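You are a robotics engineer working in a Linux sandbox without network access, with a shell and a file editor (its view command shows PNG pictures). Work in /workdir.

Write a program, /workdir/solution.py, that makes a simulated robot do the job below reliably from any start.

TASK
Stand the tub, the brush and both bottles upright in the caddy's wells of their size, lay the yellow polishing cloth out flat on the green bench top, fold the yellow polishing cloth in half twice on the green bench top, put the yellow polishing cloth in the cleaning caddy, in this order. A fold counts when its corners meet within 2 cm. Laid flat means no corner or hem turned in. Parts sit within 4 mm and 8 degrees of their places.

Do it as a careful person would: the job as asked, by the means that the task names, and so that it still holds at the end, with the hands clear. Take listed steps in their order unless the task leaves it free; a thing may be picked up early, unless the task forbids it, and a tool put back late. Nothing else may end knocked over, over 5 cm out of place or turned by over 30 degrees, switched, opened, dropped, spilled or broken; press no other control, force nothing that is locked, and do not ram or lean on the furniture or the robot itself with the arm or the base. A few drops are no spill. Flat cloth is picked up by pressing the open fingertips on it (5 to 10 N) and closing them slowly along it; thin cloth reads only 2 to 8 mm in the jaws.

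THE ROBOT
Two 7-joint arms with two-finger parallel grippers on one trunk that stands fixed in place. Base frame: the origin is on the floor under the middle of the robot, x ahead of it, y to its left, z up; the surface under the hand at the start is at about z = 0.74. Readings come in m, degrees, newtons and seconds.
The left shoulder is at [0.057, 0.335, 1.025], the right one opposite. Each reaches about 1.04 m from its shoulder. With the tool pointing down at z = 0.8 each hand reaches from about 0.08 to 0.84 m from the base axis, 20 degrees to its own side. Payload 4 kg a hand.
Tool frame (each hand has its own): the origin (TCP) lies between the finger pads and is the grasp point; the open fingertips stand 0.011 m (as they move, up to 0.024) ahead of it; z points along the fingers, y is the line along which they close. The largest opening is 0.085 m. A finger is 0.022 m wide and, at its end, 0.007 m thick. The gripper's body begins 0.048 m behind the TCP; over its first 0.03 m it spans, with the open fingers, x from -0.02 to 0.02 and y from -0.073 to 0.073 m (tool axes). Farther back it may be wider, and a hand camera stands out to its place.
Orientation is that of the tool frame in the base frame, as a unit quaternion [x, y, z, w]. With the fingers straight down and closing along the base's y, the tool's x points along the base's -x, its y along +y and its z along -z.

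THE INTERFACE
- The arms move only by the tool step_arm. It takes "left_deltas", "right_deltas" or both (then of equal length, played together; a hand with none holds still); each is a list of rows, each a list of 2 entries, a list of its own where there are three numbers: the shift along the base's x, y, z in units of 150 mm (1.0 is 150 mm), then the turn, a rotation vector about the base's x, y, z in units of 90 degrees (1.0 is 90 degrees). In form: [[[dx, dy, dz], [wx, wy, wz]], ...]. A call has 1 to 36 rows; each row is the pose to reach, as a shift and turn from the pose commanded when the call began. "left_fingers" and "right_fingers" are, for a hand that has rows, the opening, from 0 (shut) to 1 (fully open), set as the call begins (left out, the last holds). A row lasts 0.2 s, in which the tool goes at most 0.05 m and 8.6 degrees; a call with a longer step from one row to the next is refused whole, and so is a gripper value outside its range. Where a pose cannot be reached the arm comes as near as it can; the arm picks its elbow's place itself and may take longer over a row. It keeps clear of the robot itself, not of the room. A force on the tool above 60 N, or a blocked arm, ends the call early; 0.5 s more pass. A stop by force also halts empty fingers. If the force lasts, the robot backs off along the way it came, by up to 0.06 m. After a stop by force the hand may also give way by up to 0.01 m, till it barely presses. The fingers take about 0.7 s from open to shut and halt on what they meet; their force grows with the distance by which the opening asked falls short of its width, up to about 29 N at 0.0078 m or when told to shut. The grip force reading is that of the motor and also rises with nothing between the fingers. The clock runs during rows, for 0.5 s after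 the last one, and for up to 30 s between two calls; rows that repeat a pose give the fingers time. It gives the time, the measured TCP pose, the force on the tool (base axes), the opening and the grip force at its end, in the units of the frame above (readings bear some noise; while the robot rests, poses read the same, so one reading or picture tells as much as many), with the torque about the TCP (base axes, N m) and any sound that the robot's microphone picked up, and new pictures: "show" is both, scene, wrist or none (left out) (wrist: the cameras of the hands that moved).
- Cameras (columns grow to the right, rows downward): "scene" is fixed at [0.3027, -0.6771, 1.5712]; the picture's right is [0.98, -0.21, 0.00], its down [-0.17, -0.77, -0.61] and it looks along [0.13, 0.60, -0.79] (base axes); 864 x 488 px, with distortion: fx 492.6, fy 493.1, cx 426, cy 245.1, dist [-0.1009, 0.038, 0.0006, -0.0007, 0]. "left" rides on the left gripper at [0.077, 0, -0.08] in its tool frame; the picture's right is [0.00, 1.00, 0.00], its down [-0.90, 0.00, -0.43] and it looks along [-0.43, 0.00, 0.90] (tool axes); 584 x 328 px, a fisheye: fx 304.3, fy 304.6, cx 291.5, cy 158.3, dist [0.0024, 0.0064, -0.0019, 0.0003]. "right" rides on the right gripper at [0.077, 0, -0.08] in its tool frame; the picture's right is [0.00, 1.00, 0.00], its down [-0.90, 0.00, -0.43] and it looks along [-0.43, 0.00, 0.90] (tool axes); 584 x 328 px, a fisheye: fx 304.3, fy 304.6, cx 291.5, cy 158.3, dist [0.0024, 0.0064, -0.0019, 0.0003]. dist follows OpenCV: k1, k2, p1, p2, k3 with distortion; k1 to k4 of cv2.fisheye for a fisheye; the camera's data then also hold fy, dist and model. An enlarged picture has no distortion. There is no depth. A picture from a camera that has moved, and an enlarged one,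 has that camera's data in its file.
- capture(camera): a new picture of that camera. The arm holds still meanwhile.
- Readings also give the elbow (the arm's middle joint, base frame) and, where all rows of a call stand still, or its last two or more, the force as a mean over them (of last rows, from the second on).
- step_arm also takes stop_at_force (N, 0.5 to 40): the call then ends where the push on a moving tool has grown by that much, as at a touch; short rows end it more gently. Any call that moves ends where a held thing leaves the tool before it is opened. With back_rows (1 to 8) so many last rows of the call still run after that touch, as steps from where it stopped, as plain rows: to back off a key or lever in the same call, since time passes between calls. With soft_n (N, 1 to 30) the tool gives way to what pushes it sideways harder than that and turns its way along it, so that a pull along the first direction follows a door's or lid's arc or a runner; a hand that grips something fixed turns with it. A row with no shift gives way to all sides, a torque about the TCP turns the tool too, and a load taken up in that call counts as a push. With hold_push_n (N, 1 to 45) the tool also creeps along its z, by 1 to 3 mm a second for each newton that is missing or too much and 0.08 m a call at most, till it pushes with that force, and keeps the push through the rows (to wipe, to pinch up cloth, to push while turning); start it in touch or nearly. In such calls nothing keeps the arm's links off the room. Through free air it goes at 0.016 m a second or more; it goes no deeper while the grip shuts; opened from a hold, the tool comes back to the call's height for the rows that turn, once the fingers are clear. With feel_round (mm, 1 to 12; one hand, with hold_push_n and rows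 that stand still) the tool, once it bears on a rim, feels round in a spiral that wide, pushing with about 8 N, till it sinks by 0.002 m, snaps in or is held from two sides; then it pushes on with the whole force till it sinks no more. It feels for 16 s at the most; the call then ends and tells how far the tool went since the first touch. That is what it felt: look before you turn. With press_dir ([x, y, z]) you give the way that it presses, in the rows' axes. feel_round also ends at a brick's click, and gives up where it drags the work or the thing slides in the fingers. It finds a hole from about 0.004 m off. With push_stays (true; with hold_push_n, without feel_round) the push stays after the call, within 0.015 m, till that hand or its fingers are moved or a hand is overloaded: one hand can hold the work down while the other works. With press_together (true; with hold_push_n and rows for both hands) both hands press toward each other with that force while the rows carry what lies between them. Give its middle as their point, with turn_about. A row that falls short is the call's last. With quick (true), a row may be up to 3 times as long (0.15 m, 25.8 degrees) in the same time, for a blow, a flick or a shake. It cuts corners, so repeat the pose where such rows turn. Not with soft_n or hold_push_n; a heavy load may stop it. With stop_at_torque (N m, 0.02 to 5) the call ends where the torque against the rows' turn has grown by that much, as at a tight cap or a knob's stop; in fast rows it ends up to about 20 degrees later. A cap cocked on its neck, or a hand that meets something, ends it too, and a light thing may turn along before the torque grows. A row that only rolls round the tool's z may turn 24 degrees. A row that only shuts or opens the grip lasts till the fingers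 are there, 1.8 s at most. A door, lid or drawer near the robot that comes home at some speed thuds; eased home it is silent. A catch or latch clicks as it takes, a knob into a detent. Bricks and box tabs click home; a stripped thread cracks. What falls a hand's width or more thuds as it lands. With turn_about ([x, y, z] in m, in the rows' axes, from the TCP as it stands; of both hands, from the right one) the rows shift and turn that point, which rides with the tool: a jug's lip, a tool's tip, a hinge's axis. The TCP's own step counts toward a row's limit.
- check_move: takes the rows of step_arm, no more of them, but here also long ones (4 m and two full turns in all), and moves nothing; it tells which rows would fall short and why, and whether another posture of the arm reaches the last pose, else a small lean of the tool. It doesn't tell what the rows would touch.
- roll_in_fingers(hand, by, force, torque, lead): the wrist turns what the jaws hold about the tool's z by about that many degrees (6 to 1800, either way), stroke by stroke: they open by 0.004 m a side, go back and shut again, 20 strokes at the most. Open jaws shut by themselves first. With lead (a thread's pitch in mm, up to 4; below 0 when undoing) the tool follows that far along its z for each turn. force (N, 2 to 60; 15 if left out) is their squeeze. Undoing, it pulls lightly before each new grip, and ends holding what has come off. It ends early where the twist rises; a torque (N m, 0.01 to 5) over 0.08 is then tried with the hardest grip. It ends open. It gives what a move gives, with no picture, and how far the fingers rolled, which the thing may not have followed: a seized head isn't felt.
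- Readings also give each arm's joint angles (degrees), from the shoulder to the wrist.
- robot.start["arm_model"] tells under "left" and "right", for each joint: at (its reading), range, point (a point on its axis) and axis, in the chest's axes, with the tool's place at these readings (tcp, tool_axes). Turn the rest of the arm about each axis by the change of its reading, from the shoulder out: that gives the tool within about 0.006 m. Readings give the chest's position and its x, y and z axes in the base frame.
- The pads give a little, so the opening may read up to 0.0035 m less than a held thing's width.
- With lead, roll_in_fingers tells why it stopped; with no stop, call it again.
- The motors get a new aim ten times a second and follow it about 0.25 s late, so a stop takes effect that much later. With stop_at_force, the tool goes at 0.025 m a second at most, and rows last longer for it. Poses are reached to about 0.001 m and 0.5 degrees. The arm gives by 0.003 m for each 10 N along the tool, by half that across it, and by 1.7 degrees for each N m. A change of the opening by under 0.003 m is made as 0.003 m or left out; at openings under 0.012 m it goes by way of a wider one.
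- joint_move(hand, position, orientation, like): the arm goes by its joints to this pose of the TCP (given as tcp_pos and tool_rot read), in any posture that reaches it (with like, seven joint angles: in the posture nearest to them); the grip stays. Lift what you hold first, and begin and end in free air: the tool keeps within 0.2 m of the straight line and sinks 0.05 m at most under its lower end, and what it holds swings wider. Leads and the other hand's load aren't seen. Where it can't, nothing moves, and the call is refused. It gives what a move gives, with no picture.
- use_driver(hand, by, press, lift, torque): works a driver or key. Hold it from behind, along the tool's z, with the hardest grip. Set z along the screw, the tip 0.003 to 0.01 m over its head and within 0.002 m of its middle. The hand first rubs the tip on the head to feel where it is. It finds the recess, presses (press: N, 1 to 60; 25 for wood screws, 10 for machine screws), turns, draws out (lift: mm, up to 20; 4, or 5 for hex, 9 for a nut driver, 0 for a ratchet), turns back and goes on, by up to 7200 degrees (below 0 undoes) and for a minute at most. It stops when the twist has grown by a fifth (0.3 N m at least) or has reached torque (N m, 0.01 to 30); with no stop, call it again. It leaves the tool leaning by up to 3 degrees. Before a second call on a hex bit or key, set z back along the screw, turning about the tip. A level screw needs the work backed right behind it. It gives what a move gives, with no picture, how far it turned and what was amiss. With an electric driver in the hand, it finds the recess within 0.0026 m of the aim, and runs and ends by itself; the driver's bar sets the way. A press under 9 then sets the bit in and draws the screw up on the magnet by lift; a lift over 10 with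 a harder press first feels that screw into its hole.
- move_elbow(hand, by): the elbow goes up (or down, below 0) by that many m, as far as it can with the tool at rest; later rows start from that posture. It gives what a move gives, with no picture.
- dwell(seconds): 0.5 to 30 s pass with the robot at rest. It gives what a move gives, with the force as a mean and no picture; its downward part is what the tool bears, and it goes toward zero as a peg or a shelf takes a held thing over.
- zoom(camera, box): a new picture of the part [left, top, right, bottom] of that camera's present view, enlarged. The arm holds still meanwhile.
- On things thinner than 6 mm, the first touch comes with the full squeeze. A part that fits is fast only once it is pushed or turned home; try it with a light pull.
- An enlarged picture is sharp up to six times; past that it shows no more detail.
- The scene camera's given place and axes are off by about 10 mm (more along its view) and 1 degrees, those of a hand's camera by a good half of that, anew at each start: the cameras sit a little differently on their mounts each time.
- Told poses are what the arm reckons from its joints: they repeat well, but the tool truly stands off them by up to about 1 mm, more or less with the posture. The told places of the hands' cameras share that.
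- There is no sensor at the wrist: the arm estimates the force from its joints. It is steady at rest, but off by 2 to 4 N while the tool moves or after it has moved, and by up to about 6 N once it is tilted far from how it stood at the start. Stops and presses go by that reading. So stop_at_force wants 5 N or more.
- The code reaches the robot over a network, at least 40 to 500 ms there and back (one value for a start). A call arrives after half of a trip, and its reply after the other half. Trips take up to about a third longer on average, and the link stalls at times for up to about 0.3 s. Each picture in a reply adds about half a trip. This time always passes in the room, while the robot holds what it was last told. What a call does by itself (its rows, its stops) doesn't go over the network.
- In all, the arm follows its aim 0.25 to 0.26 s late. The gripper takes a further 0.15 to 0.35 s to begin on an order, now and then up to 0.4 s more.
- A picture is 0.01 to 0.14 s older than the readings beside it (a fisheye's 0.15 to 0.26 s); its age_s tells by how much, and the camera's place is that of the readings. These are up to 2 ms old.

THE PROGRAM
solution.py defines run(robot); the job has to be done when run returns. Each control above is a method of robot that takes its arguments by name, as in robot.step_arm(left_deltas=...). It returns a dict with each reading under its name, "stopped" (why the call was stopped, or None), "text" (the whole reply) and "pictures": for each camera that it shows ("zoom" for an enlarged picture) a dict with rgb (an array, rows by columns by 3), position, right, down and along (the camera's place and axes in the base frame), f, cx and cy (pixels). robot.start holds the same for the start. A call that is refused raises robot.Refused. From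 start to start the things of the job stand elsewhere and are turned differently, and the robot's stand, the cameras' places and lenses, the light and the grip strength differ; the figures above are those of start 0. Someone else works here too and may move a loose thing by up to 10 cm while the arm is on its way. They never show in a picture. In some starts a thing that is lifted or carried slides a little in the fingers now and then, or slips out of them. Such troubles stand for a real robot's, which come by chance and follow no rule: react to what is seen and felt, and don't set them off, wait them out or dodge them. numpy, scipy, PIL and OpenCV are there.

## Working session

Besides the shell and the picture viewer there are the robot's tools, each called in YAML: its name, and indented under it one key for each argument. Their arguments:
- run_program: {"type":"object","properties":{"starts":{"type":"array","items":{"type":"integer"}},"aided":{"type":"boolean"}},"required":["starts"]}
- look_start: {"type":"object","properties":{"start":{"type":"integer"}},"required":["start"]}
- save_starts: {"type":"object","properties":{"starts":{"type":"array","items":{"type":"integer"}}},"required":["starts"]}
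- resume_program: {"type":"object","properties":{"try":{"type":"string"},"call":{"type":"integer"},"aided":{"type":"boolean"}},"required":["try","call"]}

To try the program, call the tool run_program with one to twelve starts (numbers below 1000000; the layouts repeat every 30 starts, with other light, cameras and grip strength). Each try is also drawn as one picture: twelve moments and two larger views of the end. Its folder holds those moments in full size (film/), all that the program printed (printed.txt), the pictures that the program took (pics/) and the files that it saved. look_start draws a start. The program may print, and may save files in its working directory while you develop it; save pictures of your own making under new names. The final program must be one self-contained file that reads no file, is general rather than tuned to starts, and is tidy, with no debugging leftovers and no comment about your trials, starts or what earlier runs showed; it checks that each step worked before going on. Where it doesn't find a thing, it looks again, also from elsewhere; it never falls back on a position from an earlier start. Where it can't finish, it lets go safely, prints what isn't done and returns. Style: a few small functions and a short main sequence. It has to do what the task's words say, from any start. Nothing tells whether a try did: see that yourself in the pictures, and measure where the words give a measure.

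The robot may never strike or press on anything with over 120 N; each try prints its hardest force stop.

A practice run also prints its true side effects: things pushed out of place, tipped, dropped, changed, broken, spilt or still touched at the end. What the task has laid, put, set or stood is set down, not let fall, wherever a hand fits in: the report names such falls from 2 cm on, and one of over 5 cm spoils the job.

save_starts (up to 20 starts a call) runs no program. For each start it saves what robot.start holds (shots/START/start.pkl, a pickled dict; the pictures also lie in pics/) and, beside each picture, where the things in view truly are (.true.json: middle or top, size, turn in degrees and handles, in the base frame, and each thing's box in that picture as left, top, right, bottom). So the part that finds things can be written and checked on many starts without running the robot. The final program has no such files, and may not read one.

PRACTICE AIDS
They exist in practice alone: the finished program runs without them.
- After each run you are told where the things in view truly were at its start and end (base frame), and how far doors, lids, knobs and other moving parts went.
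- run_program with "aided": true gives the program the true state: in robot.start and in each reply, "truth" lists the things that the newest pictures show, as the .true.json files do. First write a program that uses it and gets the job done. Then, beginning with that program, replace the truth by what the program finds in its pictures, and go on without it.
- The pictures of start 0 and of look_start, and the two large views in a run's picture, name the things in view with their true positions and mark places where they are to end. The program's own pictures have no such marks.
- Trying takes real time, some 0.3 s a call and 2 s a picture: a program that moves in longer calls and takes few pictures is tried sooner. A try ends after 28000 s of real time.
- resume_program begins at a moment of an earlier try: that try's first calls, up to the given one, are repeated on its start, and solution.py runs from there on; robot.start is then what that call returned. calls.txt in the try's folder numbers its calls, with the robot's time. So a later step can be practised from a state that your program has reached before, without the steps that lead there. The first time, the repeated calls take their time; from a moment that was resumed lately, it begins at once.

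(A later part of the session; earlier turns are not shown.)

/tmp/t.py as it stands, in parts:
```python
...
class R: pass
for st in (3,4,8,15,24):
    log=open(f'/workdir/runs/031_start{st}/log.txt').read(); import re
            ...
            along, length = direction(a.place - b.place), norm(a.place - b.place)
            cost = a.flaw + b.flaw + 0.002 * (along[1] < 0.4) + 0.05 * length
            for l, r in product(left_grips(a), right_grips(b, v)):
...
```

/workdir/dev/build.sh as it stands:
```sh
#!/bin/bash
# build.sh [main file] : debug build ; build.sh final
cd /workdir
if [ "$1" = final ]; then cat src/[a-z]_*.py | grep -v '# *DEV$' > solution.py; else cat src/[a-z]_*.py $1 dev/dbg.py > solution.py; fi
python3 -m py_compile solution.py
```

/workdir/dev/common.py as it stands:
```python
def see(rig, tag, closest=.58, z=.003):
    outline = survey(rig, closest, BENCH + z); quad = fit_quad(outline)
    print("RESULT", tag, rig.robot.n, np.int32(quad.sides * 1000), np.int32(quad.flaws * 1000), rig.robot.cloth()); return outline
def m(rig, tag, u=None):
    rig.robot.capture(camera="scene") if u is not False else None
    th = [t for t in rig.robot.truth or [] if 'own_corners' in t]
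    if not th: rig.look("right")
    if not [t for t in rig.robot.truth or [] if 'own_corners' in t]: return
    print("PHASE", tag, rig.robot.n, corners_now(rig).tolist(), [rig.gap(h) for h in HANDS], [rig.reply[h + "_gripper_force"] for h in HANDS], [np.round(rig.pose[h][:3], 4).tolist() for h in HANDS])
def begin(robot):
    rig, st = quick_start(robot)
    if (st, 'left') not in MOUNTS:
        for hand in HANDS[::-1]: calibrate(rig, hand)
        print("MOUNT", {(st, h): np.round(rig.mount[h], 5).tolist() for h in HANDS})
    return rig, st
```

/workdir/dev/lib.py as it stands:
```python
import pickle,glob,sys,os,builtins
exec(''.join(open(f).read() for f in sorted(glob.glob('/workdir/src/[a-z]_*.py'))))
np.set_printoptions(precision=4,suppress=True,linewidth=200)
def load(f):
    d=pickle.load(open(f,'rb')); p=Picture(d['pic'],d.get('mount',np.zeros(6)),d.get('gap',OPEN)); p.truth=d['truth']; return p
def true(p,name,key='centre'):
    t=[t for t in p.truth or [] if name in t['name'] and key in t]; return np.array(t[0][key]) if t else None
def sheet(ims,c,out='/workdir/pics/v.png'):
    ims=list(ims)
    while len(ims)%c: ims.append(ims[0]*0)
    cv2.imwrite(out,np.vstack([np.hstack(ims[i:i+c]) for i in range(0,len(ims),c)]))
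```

```bash
cd /workdir; sed -i 's/0.05 \* length/0.02 * length + 0.1 * (length < 0.11)/' dev/e20.py /tmp/t.py; sed -i 's/for st in (3,4,8,15,24)/for st in (3,4,5,6,7,8,9,11,13,15,23,24)/' /tmp/t.py; python3 /tmp/t.py | awk '{print}' | grep -v "\[2, 3\]"; python3 /tmp/t.py | grep "^24\|^4"
```

```text
4 (0.023, 0.013) [ 0.49 -0.29] [  0.32  -0.34 -79.99   4.  ] -180 -75 | [  0.4   -0.44 -41.29   0.  ] 0 17 [2, 3] az 129 0.122
4 (0.031, 0.011) [ 0.49 -0.29] [  0.32  -0.34 -79.99   4.  ] -180 -75 | [  0.4   -0.43 -41.29   0.  ] 0 17 [2, 3] az 133 0.123
4 (0.031, 0.028) [ 0.49 -0.29] [  0.32  -0.34 -79.99   4.  ] -180 -75 | [  0.39  -0.42 -41.29   0.  ] 0 17 [2, 3] az 132 0.106
4 (0.039, 0.011) [ 0.49 -0.29] [  0.32  -0.34 -79.99   4.  ] -180 -75 | [  0.41  -0.43 -41.29   0.  ] 0 17 [2, 3] az 137 0.122
24 (0.023, 0.013) [ 0.49 -0.29] [  0.42  -0.34 -82.06  11.5 ] -180 -75 | [  0.5   -0.44 -41.19   0.  ] 0 17 [2, 3] az 130 0.122
24 (0.031, 0.011) [ 0.49 -0.29] [  0.42  -0.34 -82.06  11.5 ] -180 -75 | [  0.5   -0.43 -41.19   0.  ] 0 17 [2, 3] az 134 0.123
24 (0.031, 0.028) [ 0.49 -0.29] [  0.42  -0.34 -82.06  11.5 ] -180 -75 | [  0.49  -0.42 -41.19   0.  ] 0 17 [2, 3] az 133 0.106
24 (0.039, 0.011) [ 0.49 -0.29] [  0.42  -0.34 -82.06  11.5 ] -180 -75 | [  0.51  -0.43 -41.19   0.  ] 0 17 [2, 3] az 137 0.123
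```

```bash
cd /workdir; cat dev/known.py dev/common.py dev/e20.py > /tmp/m.py; dev/build.sh /tmp/m.py; cat dev/common.py dev/e20.py > /tmp/e.py; python3 dev/t_exp.py /tmp/e.py 2>&1 | tail -1
```

```text
time 113.0 {'pinch': np.float64(0.02), 'carry': np.float64(0.042), 'rise': np.float64(0.047), 'fold2': np.float64(0.053), 'transfer': np.float64(0.047)}
```

run_program:
  starts: [3,4,5,6,7,8,9,11,13,15,23,24]
  aided: true

```text
start 3: the program ran to its end; ended at 253 s after 100 calls; force stops 0; side effects: none; picture: runs/032_start3/film.png
truly, at the start (base frame, m): cleaning caddy middle [0.553, 0.17, 0.754], turned -91.0 degrees; green swab tub middle [0.357, 0.254, 0.78], turned -90.0 degrees; blue screen spray middle [0.357, 0.124, 0.792], turned -90.0 degrees; red keyboard brush middle [0.357, 0.186, 0.78], turned -90.0 degrees; orange dropper bottle middle [0.358, 0.066, 0.779], turned -90.0 degrees; yellow polishing cloth middle [0.495, -0.237, 0.759], its own corners [[0.562, -0.26, 0.741], [0.572, -0.166, 0.741], [0.405, -0.254, 0.741], [0.491, -0.363, 0.741]], 25% lying open; green bench top top [0.63, -0.255, 0.74], turned -90.0 degrees; cleaning caddy top [0.554, 0.204, 0.744], turned -91.0 degrees; bottle tray middle [0.357, 0.166, 0.744], turned -90.0 degrees
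truly, at the end (base frame, m): cleaning caddy middle [0.553, 0.17, 0.754], turned -91.0 degrees; green swab tub middle [0.357, 0.254, 0.78], turned -90.0 degrees; blue screen spray middle [0.357, 0.124, 0.792], turned -90.0 degrees; red keyboard brush middle [0.357, 0.186, 0.78], turned -90.0 degrees; orange dropper bottle middle [0.358, 0.066, 0.779], turned -90.0 degrees; yellow polishing cloth middle [0.509, -0.202, 0.747], its own corners [[0.491, -0.298, 0.744], [0.489, -0.297, 0.743], [0.507, -0.308, 0.741], [0.514, -0.3, 0.75]], 23% lying open; green bench top top [0.63, -0.255, 0.74], turned -90.0 degrees; cleaning caddy top [0.554, 0.204, 0.744], turned -91.0 degrees; bottle tray middle [0.357, 0.166, 0.744], turned -90.0 degrees

start 4: the program ran to its end; ended at 256 s after 98 calls; force stops 0; side effects: none; picture: runs/032_start4/film.png
truly, at the start (base frame, m): cleaning caddy middle [0.44, 0.063, 0.754], turned -92.0 degrees; green swab tub middle [0.258, 0.167, 0.78], turned -92.0 degrees; blue screen spray middle [0.252, 0.037, 0.792], turned -92.0 degrees; red keyboard brush middle [0.255, 0.099, 0.78], turned -92.0 degrees; orange dropper bottle middle [0.25, -0.021, 0.779], turned -92.0 degrees; yellow polishing cloth middle [0.395, -0.337, 0.759], its own corners [[0.462, -0.36, 0.741], [0.472, -0.266, 0.741], [0.305, -0.354, 0.741], [0.391, -0.463, 0.741]], 25% lying open; green bench top top [0.53, -0.355, 0.74], turned -90.0 degrees; cleaning caddy top [0.441, 0.097, 0.744], turned -92.0 degrees; bottle tray middle [0.254, 0.079, 0.744], turned -92.0 degrees
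truly, at the end (base frame, m): cleaning caddy middle [0.44, 0.063, 0.754], turned -92.0 degrees; green swab tub middle [0.258, 0.167, 0.78], turned -92.0 degrees; blue screen spray middle [0.252, 0.037, 0.792], turned -92.0 degrees; red keyboard brush middle [0.255, 0.099, 0.78], turned -92.0 degrees; orange dropper bottle middle [0.25, -0.021, 0.779], turned -92.0 degrees; yellow polishing cloth middle [0.553, -0.329, 0.756], its own corners [[0.536, -0.436, 0.741], [0.509, -0.376, 0.744], [0.522, -0.405, 0.741], [0.539, -0.415, 0.741]], 23% lying open; green bench top top [0.53, -0.355, 0.74], turned -90.0 degrees; cleaning caddy top [0.441, 0.097, 0.744], turned -92.0 degrees; bottle tray middle [0.254, 0.079, 0.744], turned -92.0 degrees

start 5: the program ran to its end; ended at 212 s after 80 calls; force stops 0; side effects: none; picture: runs/032_start5/film.png
truly, at the start (base frame, m): cleaning caddy middle [0.555, 0.17, 0.754], turned -90.0 degrees; green swab tub middle [0.361, 0.256, 0.78], turned -90.0 degrees; blue screen spray middle [0.361, 0.126, 0.792], turned -90.0 degrees; red keyboard brush middle [0.361, 0.188, 0.78], turned -90.0 degrees; orange dropper bottle middle [0.36, 0.068, 0.779], turned -90.0 degrees; yellow polishing cloth middle [0.495, -0.237, 0.759], its own corners [[0.562, -0.26, 0.741], [0.572, -0.166, 0.741], [0.405, -0.254, 0.741], [0.491, -0.363, 0.741]], 25% lying open; green bench top top [0.63, -0.255, 0.74], turned -90.0 degrees; cleaning caddy top [0.555, 0.204, 0.744], turned -90.0 degrees; bottle tray middle [0.361, 0.168, 0.744], turned -90.0 degrees
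truly, at the end (base frame, m): cleaning caddy middle [0.555, 0.17, 0.754], turned -90.0 degrees; green swab tub middle [0.361, 0.256, 0.78], turned -90.0 degrees; blue screen spray middle [0.361, 0.126, 0.792], turned -90.0 degrees; red keyboard brush middle [0.361, 0.188, 0.78], turned -90.0 degrees; orange dropper bottle middle [0.36, 0.068, 0.779], turned -90.0 degrees; yellow polishing cloth middle [0.544, -0.218, 0.746], its own corners [[0.541, -0.32, 0.761], [0.523, -0.313, 0.753], [0.563, -0.324, 0.741], [0.548, -0.316, 0.752]], 28% lying open; green bench top top [0.63, -0.255, 0.74], turned -90.0 degrees; cleaning caddy top [0.555, 0.204, 0.744], turned -90.0 degrees; bottle tray middle [0.361, 0.168, 0.744], turned -90.0 degrees

start 6: the program ran to its end; ended at 362 s after 146 calls; force stops 0; side effects: none; picture: runs/032_start6/film.png
truly, at the start (base frame, m): cleaning caddy middle [0.549, 0.18, 0.754], turned -90.0 degrees; green swab tub middle [0.351, 0.28, 0.78], turned -88.0 degrees; blue screen spray middle [0.355, 0.15, 0.792], turned -88.0 degrees; red keyboard brush middle [0.353, 0.212, 0.78], turned -88.0 degrees; orange dropper bottle middle [0.357, 0.092, 0.779], turned -88.0 degrees; yellow polishing cloth middle [0.495, -0.237, 0.759], its own corners [[0.562, -0.26, 0.741], [0.572, -0.166, 0.741], [0.405, -0.254, 0.741], [0.491, -0.363, 0.741]], 25% lying open; green bench top top [0.63, -0.255, 0.74], turned -90.0 degrees; cleaning caddy top [0.549, 0.214, 0.744], turned -90.0 degrees; bottle tray middle [0.354, 0.192, 0.744], turned -88.0 degrees
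truly, at the end (base frame, m): cleaning caddy middle [0.544, 0.181, 0.754], turned -90.0 degrees; green swab tub middle [0.351, 0.28, 0.78], turned -88.0 degrees; blue screen spray middle [0.355, 0.15, 0.792], turned -88.0 degrees; red keyboard brush middle [0.353, 0.212, 0.78], turned -88.0 degrees; orange dropper bottle middle [0.357, 0.092, 0.779], turned -88.0 degrees; yellow polishing cloth middle [0.512, 0.216, 0.754], its own corners [[0.56, 0.129, 0.748], [0.557, 0.135, 0.747], [0.578, 0.138, 0.747], [0.558, 0.133, 0.748]], 21% lying open; green bench top top [0.63, -0.255, 0.74], turned -90.0 degrees; cleaning caddy top [0.544, 0.215, 0.744], turned -90.0 degrees; bottle tray middle [0.354, 0.192, 0.744], turned -88.0 degrees

start 7: the program ran to its end; ended at 269 s after 99 calls; force stops 0; side effects: none; picture: runs/032_start7/film.png
truly, at the start (base frame, m): cleaning caddy middle [0.44, 0.168, 0.754], turned -88.0 degrees; green swab tub middle [0.268, 0.258, 0.78], turned -90.0 degrees; blue screen spray middle [0.268, 0.128, 0.792], turned -90.0 degrees; red keyboard brush middle [0.268, 0.19, 0.78], turned -90.0 degrees; orange dropper bottle middle [0.268, 0.07, 0.779], turned -90.0 degrees; yellow polishing cloth middle [0.395, -0.237, 0.759], its own corners [[0.462, -0.26, 0.741], [0.472, -0.166, 0.741], [0.305, -0.254, 0.741], [0.391, -0.363, 0.741]], 25% lying open; green bench top top [0.53, -0.255, 0.74], turned -90.0 degrees; cleaning caddy top [0.439, 0.202, 0.744], turned -88.0 degrees; bottle tray middle [0.268, 0.17, 0.744], turned -90.0 degrees
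truly, at the end (base frame, m): cleaning caddy middle [0.44, 0.168, 0.754], turned -88.0 degrees; green swab tub middle [0.268, 0.258, 0.78], turned -90.0 degrees; blue screen spray middle [0.268, 0.128, 0.792], turned -90.0 degrees; red keyboard brush middle [0.268, 0.19, 0.78], turned -90.0 degrees; orange dropper bottle middle [0.268, 0.07, 0.779], turned -90.0 degrees; yellow polishing cloth middle [0.614, -0.305, 0.756], its own corners [[0.598, -0.326, 0.741], [0.591, -0.312, 0.742], [0.56, -0.321, 0.741], [0.56, -0.316, 0.741]], 21% lying open; green bench top top [0.53, -0.255, 0.74], turned -90.0 degrees; cleaning caddy top [0.439, 0.202, 0.744], turned -88.0 degrees; bottle tray middle [0.268, 0.17, 0.744], turned -90.0 degrees

start 8: the program ran to its end; ended at 258 s after 98 calls; force stops 0; side effects: none; picture: runs/032_start8/film.png
truly, at the start (base frame, m): cleaning caddy middle [0.6, 0.162, 0.754], turned -90.0 degrees; green swab tub middle [0.403, 0.246, 0.78], turned -90.0 degrees; blue screen spray middle [0.404, 0.116, 0.792], turned -90.0 degrees; red keyboard brush middle [0.404, 0.178, 0.78], turned -90.0 degrees; orange dropper bottle middle [0.405, 0.058, 0.779], turned -90.0 degrees; yellow polishing cloth middle [0.545, -0.237, 0.759], its own corners [[0.612, -0.26, 0.741], [0.622, -0.166, 0.741], [0.455, -0.254, 0.741], [0.541, -0.363, 0.741]], 25% lying open; green bench top top [0.68, -0.255, 0.74], turned -90.0 degrees; cleaning caddy top [0.6, 0.196, 0.744], turned -90.0 degrees; bottle tray middle [0.404, 0.158, 0.744], turned -90.0 degrees
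truly, at the end (base frame, m): cleaning caddy middle [0.6, 0.162, 0.754], turned -90.0 degrees; green swab tub middle [0.403, 0.246, 0.78], turned -90.0 degrees; blue screen spray middle [0.404, 0.116, 0.792], turned -90.0 degrees; red keyboard brush middle [0.404, 0.178, 0.78], turned -90.0 degrees; orange dropper bottle middle [0.405, 0.058, 0.779], turned -90.0 degrees; yellow polishing cloth middle [0.641, -0.305, 0.753], its own corners [[0.579, -0.371, 0.741], [0.581, -0.339, 0.741], [0.586, -0.348, 0.741], [0.588, -0.353, 0.742]], 21% lying open; green bench top top [0.68, -0.255, 0.74], turned -90.0 degrees; cleaning caddy top [0.6, 0.196, 0.744], turned -90.0 degrees; bottle tray middle [0.404, 0.158, 0.744], turned -90.0 degrees

start 9: the program ran to its end; ended at 245 s after 100 calls; force stops 0; side effects: none; picture: runs/032_start9/film.png
truly, at the start (base frame, m): cleaning caddy middle [0.502, 0.157, 0.754], turned -88.0 degrees; green swab tub middle [0.311, 0.287, 0.78], turned -88.0 degrees; blue screen spray middle [0.315, 0.157, 0.792], turned -88.0 degrees; red keyboard brush middle [0.313, 0.219, 0.78], turned -88.0 degrees; orange dropper bottle middle [0.317, 0.099, 0.779], turned -88.0 degrees; yellow polishing cloth middle [0.445, -0.237, 0.759], its own corners [[0.512, -0.26, 0.741], [0.522, -0.166, 0.741], [0.355, -0.254, 0.741], [0.441, -0.363, 0.741]], 25% lying open; green bench top top [0.58, -0.255, 0.74], turned -90.0 degrees; cleaning caddy top [0.501, 0.191, 0.744], turned -88.0 degrees; bottle tray middle [0.314, 0.199, 0.744], turned -88.0 degrees
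truly, at the end (base frame, m): cleaning caddy middle [0.502, 0.157, 0.754], turned -88.0 degrees; green swab tub middle [0.311, 0.287, 0.78], turned -88.0 degrees; blue screen spray middle [0.315, 0.157, 0.792], turned -88.0 degrees; red keyboard brush middle [0.313, 0.219, 0.78], turned -88.0 degrees; orange dropper bottle middle [0.317, 0.099, 0.779], turned -88.0 degrees; yellow polishing cloth middle [0.505, -0.206, 0.748], its own corners [[0.498, -0.309, 0.741], [0.501, -0.301, 0.743], [0.517, -0.31, 0.742], [0.521, -0.305, 0.755]], 24% lying open; green bench top top [0.58, -0.255, 0.74], turned -90.0 degrees; cleaning caddy top [0.501, 0.191, 0.744], turned -88.0 degrees; bottle tray middle [0.314, 0.199, 0.744], turned -88.0 degrees

start 11: the program ran to its end; ended at 200 s after 80 calls; force stops 0; side effects: none; picture: runs/032_start11/film.png
truly, at the start (base frame, m): cleaning caddy middle [0.555, 0.22, 0.754], turned -90.0 degrees; green swab tub middle [0.363, 0.331, 0.78], turned -90.0 degrees; blue screen spray middle [0.362, 0.201, 0.792], turned -90.0 degrees; red keyboard brush middle [0.363, 0.263, 0.78], turned -90.0 degrees; orange dropper bottle middle [0.362, 0.143, 0.779], turned -90.0 degrees; yellow polishing cloth middle [0.495, -0.187, 0.759], its own corners [[0.562, -0.21, 0.741], [0.572, -0.116, 0.741], [0.405, -0.204, 0.741], [0.491, -0.313, 0.741]], 25% lying open; green bench top top [0.63, -0.205, 0.74], turned -90.0 degrees; cleaning caddy top [0.555, 0.254, 0.744], turned -90.0 degrees; bottle tray middle [0.362, 0.243, 0.744], turned -90.0 degrees
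truly, at the end (base frame, m): cleaning caddy middle [0.555, 0.22, 0.754], turned -90.0 degrees; green swab tub middle [0.363, 0.331, 0.78], turned -90.0 degrees; blue screen spray middle [0.362, 0.201, 0.792], turned -90.0 degrees; red keyboard brush middle [0.363, 0.263, 0.78], turned -90.0 degrees; orange dropper bottle middle [0.362, 0.143, 0.779], turned -90.0 degrees; yellow polishing cloth middle [0.546, -0.16, 0.745], its own corners [[0.559, -0.274, 0.743], [0.53, -0.251, 0.743], [0.552, -0.26, 0.741], [0.56, -0.269, 0.742]], 28% lying open; green bench top top [0.63, -0.205, 0.74], turned -90.0 degrees; cleaning caddy top [0.555, 0.254, 0.744], turned -90.0 degrees; bottle tray middle [0.362, 0.243, 0.744], turned -90.0 degrees

start 13: the program ran to its end; ended at 248 s after 98 calls; force stops 0; side effects: none; picture: runs/032_start13/film.png
truly, at the start (base frame, m): cleaning caddy middle [0.495, 0.158, 0.754], turned -91.0 degrees; green swab tub middle [0.308, 0.288, 0.78], turned -90.0 degrees; blue screen spray middle [0.309, 0.158, 0.792], turned -90.0 degrees; red keyboard brush middle [0.308, 0.22, 0.78], turned -90.0 degrees; orange dropper bottle middle [0.309, 0.1, 0.779], turned -90.0 degrees; yellow polishing cloth middle [0.445, -0.237, 0.759], its own corners [[0.512, -0.26, 0.741], [0.522, -0.166, 0.741], [0.355, -0.254, 0.741], [0.441, -0.363, 0.741]], 25% lying open; green bench top top [0.58, -0.255, 0.74], turned -90.0 degrees; cleaning caddy top [0.496, 0.192, 0.744], turned -91.0 degrees; bottle tray middle [0.308, 0.2, 0.744], turned -90.0 degrees
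truly, at the end (base frame, m): cleaning caddy middle [0.495, 0.158, 0.754], turned -91.0 degrees; green swab tub middle [0.308, 0.288, 0.78], turned -90.0 degrees; blue screen spray middle [0.309, 0.158, 0.792], turned -90.0 degrees; red keyboard brush middle [0.308, 0.22, 0.78], turned -90.0 degrees; orange dropper bottle middle [0.309, 0.1, 0.779], turned -90.0 degrees; yellow polishing cloth middle [0.602, -0.237, 0.752], its own corners [[0.607, -0.341, 0.745], [0.6, -0.317, 0.741], [0.605, -0.319, 0.741], [0.628, -0.338, 0.745]], 24% lying open; green bench top top [0.58, -0.255, 0.74], turned -90.0 degrees; cleaning caddy top [0.496, 0.192, 0.744], turned -91.0 degrees; bottle tray middle [0.308, 0.2, 0.744], turned -90.0 degrees

start 15: the program ran to its end; ended at 271 s after 103 calls; force stops 0; side effects: none; picture: runs/032_start15/film.png
truly, at the start (base frame, m): cleaning caddy middle [0.499, 0.114, 0.754], turned -90.0 degrees; green swab tub middle [0.324, 0.199, 0.78], turned -91.0 degrees; blue screen spray middle [0.32, 0.069, 0.792], turned -91.0 degrees; red keyboard brush middle [0.322, 0.131, 0.78], turned -91.0 degrees; orange dropper bottle middle [0.319, 0.011, 0.779], turned -91.0 degrees; yellow polishing cloth middle [0.445, -0.287, 0.759], its own corners [[0.512, -0.31, 0.741], [0.522, -0.216, 0.741], [0.355, -0.304, 0.741], [0.441, -0.413, 0.741]], 25% lying open; green bench top top [0.58, -0.305, 0.74], turned -90.0 degrees; cleaning caddy top [0.5, 0.148, 0.744], turned -90.0 degrees; bottle tray middle [0.321, 0.111, 0.744], turned -91.0 degrees
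truly, at the end (base frame, m): cleaning caddy middle [0.499, 0.114, 0.754], turned -90.0 degrees; green swab tub middle [0.324, 0.199, 0.78], turned -91.0 degrees; blue screen spray middle [0.32, 0.069, 0.792], turned -91.0 degrees; red keyboard brush middle [0.322, 0.131, 0.78], turned -91.0 degrees; orange dropper bottle middle [0.319, 0.011, 0.779], turned -91.0 degrees; yellow polishing cloth middle [0.509, -0.257, 0.747], its own corners [[0.494, -0.358, 0.745], [0.493, -0.351, 0.743], [0.518, -0.36, 0.741], [0.496, -0.354, 0.745]], 24% lying open; green bench top top [0.58, -0.305, 0.74], turned -90.0 degrees; cleaning caddy top [0.5, 0.148, 0.744], turned -90.0 degrees; bottle tray middle [0.321, 0.111, 0.744], turned -91.0 degrees

start 23: the program ran to its end; ended at 246 s after 100 calls; force stops 0; side effects: none; picture: runs/032_start23/film.png
truly, at the start (base frame, m): cleaning caddy middle [0.505, 0.27, 0.754], turned -90.0 degrees; green swab tub middle [0.331, 0.367, 0.78], turned -91.0 degrees; blue screen spray middle [0.329, 0.237, 0.792], turned -91.0 degrees; red keyboard brush middle [0.33, 0.299, 0.78], turned -91.0 degrees; orange dropper bottle middle [0.327, 0.179, 0.779], turned -91.0 degrees; yellow polishing cloth middle [0.445, -0.137, 0.759], its own corners [[0.512, -0.16, 0.741], [0.522, -0.066, 0.741], [0.355, -0.154, 0.741], [0.441, -0.263, 0.741]], 25% lying open; green bench top top [0.58, -0.155, 0.74], turned -90.0 degrees; cleaning caddy top [0.505, 0.304, 0.744], turned -90.0 degrees; bottle tray middle [0.33, 0.279, 0.744], turned -91.0 degrees
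truly, at the end (base frame, m): cleaning caddy middle [0.505, 0.27, 0.754], turned -90.0 degrees; green swab tub middle [0.331, 0.367, 0.78], turned -91.0 degrees; blue screen spray middle [0.329, 0.237, 0.792], turned -91.0 degrees; red keyboard brush middle [0.33, 0.299, 0.78], turned -91.0 degrees; orange dropper bottle middle [0.327, 0.179, 0.779], turned -91.0 degrees; yellow polishing cloth middle [0.495, -0.083, 0.748], its own corners [[0.49, -0.183, 0.747], [0.483, -0.181, 0.741], [0.481, -0.183, 0.742], [0.492, -0.18, 0.746]], 22% lying open; green bench top top [0.58, -0.155, 0.74], turned -90.0 degrees; cleaning caddy top [0.505, 0.304, 0.744], turned -90.0 degrees; bottle tray middle [0.33, 0.279, 0.744], turned -91.0 degrees

start 24: the program ran to its end; ended at 274 s after 104 calls; force stops 0; side effects: none; picture: runs/032_start24/film.png
truly, at the start (base frame, m): cleaning caddy middle [0.54, 0.059, 0.754], turned -89.0 degrees; green swab tub middle [0.352, 0.177, 0.78], turned -89.0 degrees; blue screen spray middle [0.354, 0.047, 0.792], turned -89.0 degrees; red keyboard brush middle [0.353, 0.109, 0.78], turned -89.0 degrees; orange dropper bottle middle [0.355, -0.011, 0.779], turned -89.0 degrees; yellow polishing cloth middle [0.495, -0.337, 0.759], its own corners [[0.562, -0.36, 0.741], [0.572, -0.266, 0.741], [0.405, -0.354, 0.741], [0.491, -0.463, 0.741]], 25% lying open; green bench top top [0.63, -0.355, 0.74], turned -90.0 degrees; cleaning caddy top [0.54, 0.093, 0.744], turned -89.0 degrees; bottle tray middle [0.353, 0.089, 0.744], turned -89.0 degrees
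truly, at the end (base frame, m): cleaning caddy middle [0.54, 0.059, 0.754], turned -89.0 degrees; green swab tub middle [0.352, 0.177, 0.78], turned -89.0 degrees; blue screen spray middle [0.354, 0.047, 0.792], turned -89.0 degrees; red keyboard brush middle [0.353, 0.109, 0.78], turned -89.0 degrees; orange dropper bottle middle [0.355, -0.011, 0.779], turned -89.0 degrees; yellow polishing cloth middle [0.519, -0.333, 0.748], its own corners [[0.469, -0.418, 0.741], [0.515, -0.428, 0.746], [0.483, -0.433, 0.744], [0.497, -0.425, 0.744]], 27% lying open; green bench top top [0.63, -0.355, 0.74], turned -90.0 degrees; cleaning caddy top [0.54, 0.093, 0.744], turned -89.0 degrees; bottle tray middle [0.353, 0.089, 0.744], turned -89.0 degrees
```

run_program:
  starts: [1,2,10,12,14,16,17,18,19,20,21,22]
  aided: true

```text
start 1: the program ran to its end; ended at 340 s after 122 calls; force stops 0; side effects: none; picture: runs/033_start1/film.png
truly, at the start (base frame, m): cleaning caddy middle [0.447, 0.107, 0.754], turned -92.0 degrees; green swab tub middle [0.26, 0.196, 0.78], turned -94.0 degrees; blue screen spray middle [0.251, 0.067, 0.792], turned -94.0 degrees; red keyboard brush middle [0.255, 0.129, 0.78], turned -94.0 degrees; orange dropper bottle middle [0.248, 0.009, 0.779], turned -94.0 degrees; yellow polishing cloth middle [0.395, -0.287, 0.759], its own corners [[0.462, -0.31, 0.741], [0.472, -0.216, 0.741], [0.305, -0.304, 0.741], [0.391, -0.413, 0.741]], 25% lying open; green bench top top [0.53, -0.305, 0.74], turned -90.0 degrees; cleaning caddy top [0.448, 0.141, 0.744], turned -92.0 degrees; bottle tray middle [0.254, 0.109, 0.744], turned -94.0 degrees
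truly, at the end (base frame, m): cleaning caddy middle [0.447, 0.107, 0.754], turned -92.0 degrees; green swab tub middle [0.26, 0.196, 0.78], turned -94.0 degrees; blue screen spray middle [0.251, 0.067, 0.792], turned -94.0 degrees; red keyboard brush middle [0.255, 0.129, 0.78], turned -94.0 degrees; orange dropper bottle middle [0.248, 0.009, 0.779], turned -94.0 degrees; yellow polishing cloth middle [0.568, -0.326, 0.759], its own corners [[0.523, -0.414, 0.742], [0.495, -0.374, 0.745], [0.513, -0.392, 0.743], [0.53, -0.399, 0.741]], 19% lying open; green bench top top [0.53, -0.305, 0.74], turned -90.0 degrees; cleaning caddy top [0.448, 0.141, 0.744], turned -92.0 degrees; bottle tray middle [0.254, 0.109, 0.744], turned -94.0 degrees

start 2: the program ran to its end; ended at 247 s after 94 calls; force stops 0; side effects: polishing cloth is still touched; picture: runs/033_start2/film.png
truly, at the start (base frame, m): cleaning caddy middle [0.489, 0.108, 0.754], turned -89.0 degrees; green swab tub middle [0.318, 0.208, 0.78], turned -90.0 degrees; blue screen spray middle [0.318, 0.078, 0.792], turned -90.0 degrees; red keyboard brush middle [0.318, 0.14, 0.78], turned -90.0 degrees; orange dropper bottle middle [0.318, 0.02, 0.779], turned -90.0 degrees; yellow polishing cloth middle [0.445, -0.287, 0.759], its own corners [[0.512, -0.31, 0.741], [0.522, -0.216, 0.741], [0.355, -0.304, 0.741], [0.441, -0.413, 0.741]], 25% lying open; green bench top top [0.58, -0.305, 0.74], turned -90.0 degrees; cleaning caddy top [0.488, 0.142, 0.744], turned -89.0 degrees; bottle tray middle [0.318, 0.12, 0.744], turned -90.0 degrees
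truly, at the end (base frame, m): cleaning caddy middle [0.489, 0.108, 0.754], turned -89.0 degrees; green swab tub middle [0.318, 0.208, 0.78], turned -90.0 degrees; blue screen spray middle [0.318, 0.078, 0.792], turned -90.0 degrees; red keyboard brush middle [0.318, 0.14, 0.78], turned -90.0 degrees; orange dropper bottle middle [0.318, 0.02, 0.779], turned -90.0 degrees; yellow polishing cloth middle [0.623, -0.42, 0.808], its own corners [[0.613, -0.471, 0.747], [0.605, -0.468, 0.763], [0.583, -0.439, 0.749], [0.591, -0.461, 0.75]], 11% lying open; green bench top top [0.58, -0.305, 0.74], turned -90.0 degrees; cleaning caddy top [0.488, 0.142, 0.744], turned -89.0 degrees

start 10: the program ran to its end; ended at 207 s after 79 calls; force stops 0; side effects: none; picture: runs/033_start10/film.png
truly, at the start (base frame, m): cleaning caddy middle [0.437, 0.266, 0.754], turned -90.0 degrees; green swab tub middle [0.263, 0.325, 0.78], turned -89.0 degrees; blue screen spray middle [0.265, 0.195, 0.792], turned -89.0 degrees; red keyboard brush middle [0.264, 0.257, 0.78], turned -89.0 degrees; orange dropper bottle middle [0.266, 0.137, 0.779], turned -89.0 degrees; yellow polishing cloth middle [0.395, -0.187, 0.759], its own corners [[0.462, -0.21, 0.741], [0.472, -0.116, 0.741], [0.305, -0.204, 0.741], [0.391, -0.313, 0.741]], 25% lying open; green bench top top [0.53, -0.205, 0.74], turned -90.0 degrees; cleaning caddy top [0.437, 0.3, 0.744], turned -90.0 degrees; bottle tray middle [0.264, 0.237, 0.744], turned -89.0 degrees
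truly, at the end (base frame, m): cleaning caddy middle [0.437, 0.266, 0.754], turned -90.0 degrees; green swab tub middle [0.263, 0.325, 0.78], turned -89.0 degrees; blue screen spray middle [0.265, 0.195, 0.792], turned -89.0 degrees; red keyboard brush middle [0.264, 0.257, 0.78], turned -89.0 degrees; orange dropper bottle middle [0.266, 0.137, 0.779], turned -89.0 degrees; yellow polishing cloth middle [0.456, -0.098, 0.742], its own corners [[0.596, -0.271, 0.741], [0.309, -0.221, 0.741], [0.336, 0.069, 0.741], [0.606, 0.029, 0.741]], 96% lying open; green bench top top [0.53, -0.205, 0.74], turned -90.0 degrees; cleaning caddy top [0.437, 0.3, 0.744], turned -90.0 degrees; bottle tray middle [0.264, 0.237, 0.744], turned -89.0 degrees

start 12: the program ran to its end; ended at 388 s after 151 calls; force stops 0; side effects: none; picture: runs/033_start12/film.png
truly, at the start (base frame, m): cleaning caddy middle [0.443, 0.207, 0.754], turned -91.0 degrees; green swab tub middle [0.257, 0.243, 0.78], turned -93.0 degrees; blue screen spray middle [0.25, 0.113, 0.792], turned -93.0 degrees; red keyboard brush middle [0.253, 0.175, 0.78], turned -93.0 degrees; orange dropper bottle middle [0.247, 0.055, 0.779], turned -93.0 degrees; yellow polishing cloth middle [0.395, -0.237, 0.759], its own corners [[0.462, -0.26, 0.741], [0.472, -0.166, 0.741], [0.305, -0.254, 0.741], [0.391, -0.363, 0.741]], 25% lying open; green bench top top [0.53, -0.255, 0.74], turned -90.0 degrees; cleaning caddy top [0.444, 0.241, 0.744], turned -91.0 degrees; bottle tray middle [0.252, 0.155, 0.744], turned -93.0 degrees
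truly, at the end (base frame, m): cleaning caddy middle [0.44, 0.208, 0.754], turned -90.0 degrees; green swab tub middle [0.257, 0.243, 0.78], turned -93.0 degrees; blue screen spray middle [0.25, 0.113, 0.792], turned -93.0 degrees; red keyboard brush middle [0.253, 0.175, 0.78], turned -93.0 degrees; orange dropper bottle middle [0.247, 0.055, 0.779], turned -93.0 degrees; yellow polishing cloth middle [0.413, 0.252, 0.752], its own corners [[0.483, 0.17, 0.745], [0.491, 0.202, 0.745], [0.496, 0.204, 0.747], [0.5, 0.188, 0.747]], 24% lying open; green bench top top [0.53, -0.255, 0.74], turned -90.0 degrees; cleaning caddy top [0.44, 0.242, 0.744], turned -90.0 degrees; bottle tray middle [0.252, 0.155, 0.744], turned -93.0 degrees

start 14: the program ran to its end; ended at 399 s after 136 calls; force stops 0; side effects: none; picture: runs/033_start14/film.png
truly, at the start (base frame, m): cleaning caddy middle [0.444, 0.074, 0.754], turned -91.0 degrees; green swab tub middle [0.265, 0.16, 0.78], turned -96.0 degrees; blue screen spray middle [0.251, 0.03, 0.792], turned -96.0 degrees; red keyboard brush middle [0.257, 0.092, 0.78], turned -96.0 degrees; orange dropper bottle middle [0.244, -0.027, 0.779], turned -96.0 degrees; yellow polishing cloth middle [0.395, -0.337, 0.759], its own corners [[0.462, -0.36, 0.741], [0.472, -0.266, 0.741], [0.305, -0.354, 0.741], [0.391, -0.463, 0.741]], 25% lying open; green bench top top [0.53, -0.355, 0.74], turned -90.0 degrees; cleaning caddy top [0.445, 0.108, 0.744], turned -91.0 degrees; bottle tray middle [0.255, 0.072, 0.744], turned -96.0 degrees
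truly, at the end (base frame, m): cleaning caddy middle [0.444, 0.074, 0.754], turned -91.0 degrees; green swab tub middle [0.265, 0.16, 0.78], turned -96.0 degrees; blue screen spray middle [0.251, 0.03, 0.792], turned -96.0 degrees; red keyboard brush middle [0.257, 0.092, 0.78], turned -96.0 degrees; orange dropper bottle middle [0.244, -0.027, 0.779], turned -96.0 degrees; yellow polishing cloth middle [0.578, -0.371, 0.755], its own corners [[0.558, -0.431, 0.741], [0.504, -0.421, 0.742], [0.537, -0.4, 0.744], [0.542, -0.426, 0.752]], 20% lying open; green bench top top [0.53, -0.355, 0.74], turned -90.0 degrees; cleaning caddy top [0.445, 0.108, 0.744], turned -91.0 degrees; bottle tray middle [0.255, 0.072, 0.744], turned -96.0 degrees

start 16: the program ran to its end; ended at 298 s after 122 calls; force stops 0; side effects: none; picture: runs/033_start16/film.png
truly, at the start (base frame, m): cleaning caddy middle [0.449, 0.189, 0.754], turned -92.0 degrees; green swab tub middle [0.268, 0.269, 0.78], turned -97.0 degrees; blue screen spray middle [0.253, 0.14, 0.792], turned -97.0 degrees; red keyboard brush middle [0.26, 0.202, 0.78], turned -97.0 degrees; orange dropper bottle middle [0.247, 0.082, 0.779], turned -97.0 degrees; yellow polishing cloth middle [0.395, -0.237, 0.759], its own corners [[0.462, -0.26, 0.741], [0.472, -0.166, 0.741], [0.305, -0.254, 0.741], [0.391, -0.363, 0.741]], 25% lying open; green bench top top [0.53, -0.255, 0.74], turned -90.0 degrees; cleaning caddy top [0.45, 0.223, 0.744], turned -92.0 degrees; bottle tray middle [0.258, 0.182, 0.744], turned -97.0 degrees
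truly, at the end (base frame, m): cleaning caddy middle [0.449, 0.189, 0.754], turned -92.0 degrees; green swab tub middle [0.268, 0.269, 0.78], turned -97.0 degrees; blue screen spray middle [0.253, 0.14, 0.792], turned -97.0 degrees; red keyboard brush middle [0.26, 0.202, 0.78], turned -97.0 degrees; orange dropper bottle middle [0.247, 0.082, 0.779], turned -97.0 degrees; yellow polishing cloth middle [0.569, -0.25, 0.757], its own corners [[0.532, -0.348, 0.748], [0.511, -0.317, 0.755], [0.536, -0.339, 0.741], [0.537, -0.339, 0.742]], 21% lying open; green bench top top [0.53, -0.255, 0.74], turned -90.0 degrees; cleaning caddy top [0.45, 0.223, 0.744], turned -92.0 degrees; bottle tray middle [0.258, 0.182, 0.744], turned -97.0 degrees

start 17: the program ran to its end; ended at 350 s after 124 calls; force stops 0; side effects: none; picture: runs/033_start17/film.png
truly, at the start (base frame, m): cleaning caddy middle [0.543, 0.221, 0.754], turned -87.0 degrees; green swab tub middle [0.362, 0.31, 0.78], turned -94.0 degrees; blue screen spray middle [0.353, 0.18, 0.792], turned -94.0 degrees; red keyboard brush middle [0.357, 0.242, 0.78], turned -94.0 degrees; orange dropper bottle middle [0.349, 0.122, 0.779], turned -94.0 degrees; yellow polishing cloth middle [0.495, -0.187, 0.759], its own corners [[0.562, -0.21, 0.741], [0.572, -0.116, 0.741], [0.405, -0.204, 0.741], [0.491, -0.313, 0.741]], 25% lying open; green bench top top [0.63, -0.205, 0.74], turned -90.0 degrees; cleaning caddy top [0.542, 0.255, 0.744], turned -87.0 degrees; bottle tray middle [0.356, 0.222, 0.744], turned -94.0 degrees
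truly, at the end (base frame, m): cleaning caddy middle [0.543, 0.221, 0.754], turned -87.0 degrees; green swab tub middle [0.362, 0.31, 0.78], turned -94.0 degrees; blue screen spray middle [0.353, 0.18, 0.792], turned -94.0 degrees; red keyboard brush middle [0.357, 0.242, 0.78], turned -94.0 degrees; orange dropper bottle middle [0.349, 0.122, 0.779], turned -94.0 degrees; yellow polishing cloth middle [0.5, -0.141, 0.749], its own corners [[0.491, -0.242, 0.747], [0.49, -0.235, 0.745], [0.51, -0.243, 0.747], [0.494, -0.235, 0.747]], 22% lying open; green bench top top [0.63, -0.205, 0.74], turned -90.0 degrees; cleaning caddy top [0.542, 0.255, 0.744], turned -87.0 degrees; bottle tray middle [0.356, 0.222, 0.744], turned -94.0 degrees

start 18: the program ran to its end; ended at 268 s after 104 calls; force stops 0; side effects: none; picture: runs/033_start18/film.png
truly, at the start (base frame, m): cleaning caddy middle [0.495, 0.184, 0.754], turned -93.0 degrees; green swab tub middle [0.319, 0.274, 0.78], turned -95.0 degrees; blue screen spray middle [0.308, 0.144, 0.792], turned -95.0 degrees; red keyboard brush middle [0.313, 0.206, 0.78], turned -95.0 degrees; orange dropper bottle middle [0.303, 0.086, 0.779], turned -95.0 degrees; yellow polishing cloth middle [0.445, -0.237, 0.759], its own corners [[0.512, -0.26, 0.741], [0.522, -0.166, 0.741], [0.355, -0.254, 0.741], [0.441, -0.363, 0.741]], 25% lying open; green bench top top [0.58, -0.255, 0.74], turned -90.0 degrees; cleaning caddy top [0.496, 0.218, 0.744], turned -93.0 degrees; bottle tray middle [0.312, 0.186, 0.744], turned -95.0 degrees
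truly, at the end (base frame, m): cleaning caddy middle [0.495, 0.184, 0.754], turned -93.0 degrees; green swab tub middle [0.319, 0.274, 0.78], turned -95.0 degrees; blue screen spray middle [0.308, 0.144, 0.792], turned -95.0 degrees; red keyboard brush middle [0.313, 0.206, 0.78], turned -95.0 degrees; orange dropper bottle middle [0.303, 0.086, 0.779], turned -95.0 degrees; yellow polishing cloth middle [0.55, -0.202, 0.745], its own corners [[0.541, -0.31, 0.741], [0.531, -0.3, 0.741], [0.574, -0.307, 0.741], [0.57, -0.302, 0.745]], 28% lying open; green bench top top [0.58, -0.255, 0.74], turned -90.0 degrees; cleaning caddy top [0.496, 0.218, 0.744], turned -93.0 degrees; bottle tray middle [0.312, 0.186, 0.744], turned -95.0 degrees

start 19: the program ran to its end; ended at 233 s after 79 calls; force stops 0; side effects: none; picture: runs/033_start19/film.png
truly, at the start (base frame, m): cleaning caddy middle [0.545, 0.138, 0.754], turned -92.0 degrees; green swab tub middle [0.369, 0.236, 0.78], turned -91.0 degrees; blue screen spray middle [0.367, 0.106, 0.792], turned -91.0 degrees; red keyboard brush middle [0.368, 0.168, 0.78], turned -91.0 degrees; orange dropper bottle middle [0.367, 0.048, 0.779], turned -91.0 degrees; yellow polishing cloth middle [0.495, -0.287, 0.759], its own corners [[0.562, -0.31, 0.741], [0.572, -0.216, 0.741], [0.405, -0.304, 0.741], [0.491, -0.413, 0.741]], 25% lying open; green bench top top [0.63, -0.305, 0.74], turned -90.0 degrees; cleaning caddy top [0.547, 0.172, 0.744], turned -92.0 degrees; bottle tray middle [0.368, 0.148, 0.744], turned -91.0 degrees
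truly, at the end (base frame, m): cleaning caddy middle [0.545, 0.138, 0.754], turned -92.0 degrees; green swab tub middle [0.369, 0.236, 0.78], turned -91.0 degrees; blue screen spray middle [0.367, 0.106, 0.792], turned -91.0 degrees; red keyboard brush middle [0.368, 0.168, 0.78], turned -91.0 degrees; orange dropper bottle middle [0.367, 0.048, 0.779], turned -91.0 degrees; yellow polishing cloth middle [0.512, -0.218, 0.741], its own corners [[0.365, -0.386, 0.741], [0.669, -0.354, 0.749], [0.662, -0.059, 0.749], [0.372, -0.086, 0.759]], 99% lying open; green bench top top [0.63, -0.305, 0.74], turned -90.0 degrees; cleaning caddy top [0.547, 0.172, 0.744], turned -92.0 degrees

start 20: the program ran to its end; ended at 260 s after 104 calls; force stops 0; side effects: none; picture: runs/033_start20/film.png
truly, at the start (base frame, m): cleaning caddy middle [0.499, 0.206, 0.754], turned -90.0 degrees; green swab tub middle [0.304, 0.243, 0.78], turned -85.0 degrees; blue screen spray middle [0.315, 0.114, 0.792], turned -85.0 degrees; red keyboard brush middle [0.31, 0.175, 0.78], turned -85.0 degrees; orange dropper bottle middle [0.319, 0.056, 0.779], turned -85.0 degrees; yellow polishing cloth middle [0.445, -0.237, 0.759], its own corners [[0.512, -0.26, 0.741], [0.522, -0.166, 0.741], [0.355, -0.254, 0.741], [0.441, -0.363, 0.741]], 25% lying open; green bench top top [0.58, -0.255, 0.74], turned -90.0 degrees; cleaning caddy top [0.499, 0.24, 0.744], turned -90.0 degrees; bottle tray middle [0.312, 0.156, 0.744], turned -85.0 degrees
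truly, at the end (base frame, m): cleaning caddy middle [0.499, 0.206, 0.754], turned -90.0 degrees; green swab tub middle [0.304, 0.243, 0.78], turned -85.0 degrees; blue screen spray middle [0.315, 0.114, 0.792], turned -85.0 degrees; red keyboard brush middle [0.31, 0.175, 0.78], turned -85.0 degrees; orange dropper bottle middle [0.319, 0.056, 0.779], turned -85.0 degrees; yellow polishing cloth middle [0.549, -0.215, 0.745], its own corners [[0.543, -0.324, 0.743], [0.539, -0.313, 0.742], [0.565, -0.318, 0.741], [0.575, -0.319, 0.746]], 28% lying open; green bench top top [0.58, -0.255, 0.74], turned -90.0 degrees; cleaning caddy top [0.499, 0.24, 0.744], turned -90.0 degrees; bottle tray middle [0.312, 0.156, 0.744], turned -85.0 degrees

start 21: the program ran to its end; ended at 281 s after 107 calls; force stops 0; side effects: none; picture: runs/033_start21/film.png
truly, at the start (base frame, m): cleaning caddy middle [0.541, 0.121, 0.754], turned -92.0 degrees; green swab tub middle [0.369, 0.243, 0.78], turned -90.0 degrees; blue screen spray middle [0.369, 0.113, 0.792], turned -90.0 degrees; red keyboard brush middle [0.369, 0.175, 0.78], turned -90.0 degrees; orange dropper bottle middle [0.369, 0.055, 0.779], turned -90.0 degrees; yellow polishing cloth middle [0.495, -0.287, 0.759], its own corners [[0.562, -0.31, 0.741], [0.572, -0.216, 0.741], [0.405, -0.304, 0.741], [0.491, -0.413, 0.741]], 25% lying open; green bench top top [0.63, -0.305, 0.74], turned -90.0 degrees; cleaning caddy top [0.542, 0.155, 0.744], turned -92.0 degrees; bottle tray middle [0.369, 0.155, 0.744], turned -90.0 degrees
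truly, at the end (base frame, m): cleaning caddy middle [0.541, 0.121, 0.754], turned -92.0 degrees; green swab tub middle [0.369, 0.243, 0.78], turned -90.0 degrees; blue screen spray middle [0.369, 0.113, 0.792], turned -90.0 degrees; red keyboard brush middle [0.369, 0.175, 0.78], turned -90.0 degrees; orange dropper bottle middle [0.369, 0.055, 0.779], turned -90.0 degrees; yellow polishing cloth middle [0.544, -0.266, 0.745], its own corners [[0.544, -0.375, 0.746], [0.537, -0.368, 0.745], [0.562, -0.374, 0.742], [0.542, -0.367, 0.746]], 27% lying open; green bench top top [0.63, -0.305, 0.74], turned -90.0 degrees; cleaning caddy top [0.542, 0.155, 0.744], turned -92.0 degrees; bottle tray middle [0.369, 0.155, 0.744], turned -90.0 degrees

start 22: the program ran to its end; ended at 299 s after 108 calls; force stops 0; side effects: none; picture: runs/033_start22/film.png
truly, at the start (base frame, m): cleaning caddy middle [0.454, 0.161, 0.754], turned -90.0 degrees; green swab tub middle [0.269, 0.282, 0.78], turned -97.0 degrees; blue screen spray middle [0.254, 0.153, 0.792], turned -97.0 degrees; red keyboard brush middle [0.261, 0.215, 0.78], turned -97.0 degrees; orange dropper bottle middle [0.248, 0.096, 0.779], turned -97.0 degrees; yellow polishing cloth middle [0.395, -0.237, 0.759], its own corners [[0.462, -0.26, 0.741], [0.472, -0.166, 0.741], [0.305, -0.254, 0.741], [0.391, -0.363, 0.741]], 25% lying open; green bench top top [0.53, -0.255, 0.74], turned -90.0 degrees; cleaning caddy top [0.453, 0.195, 0.744], turned -90.0 degrees
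truly, at the end (base frame, m): cleaning caddy middle [0.454, 0.161, 0.754], turned -90.0 degrees; green swab tub middle [0.269, 0.282, 0.78], turned -97.0 degrees; blue screen spray middle [0.254, 0.153, 0.792], turned -97.0 degrees; red keyboard brush middle [0.261, 0.215, 0.78], turned -97.0 degrees; orange dropper bottle middle [0.248, 0.096, 0.779], turned -97.0 degrees; yellow polishing cloth middle [0.546, -0.216, 0.747], its own corners [[0.568, -0.325, 0.741], [0.545, -0.311, 0.743], [0.537, -0.313, 0.742], [0.553, -0.313, 0.741]], 26% lying open; green bench top top [0.53, -0.255, 0.74], turned -90.0 degrees; cleaning caddy top [0.453, 0.195, 0.744], turned -90.0 degrees; bottle tray middle [0.259, 0.195, 0.744], turned -97.0 degrees
```

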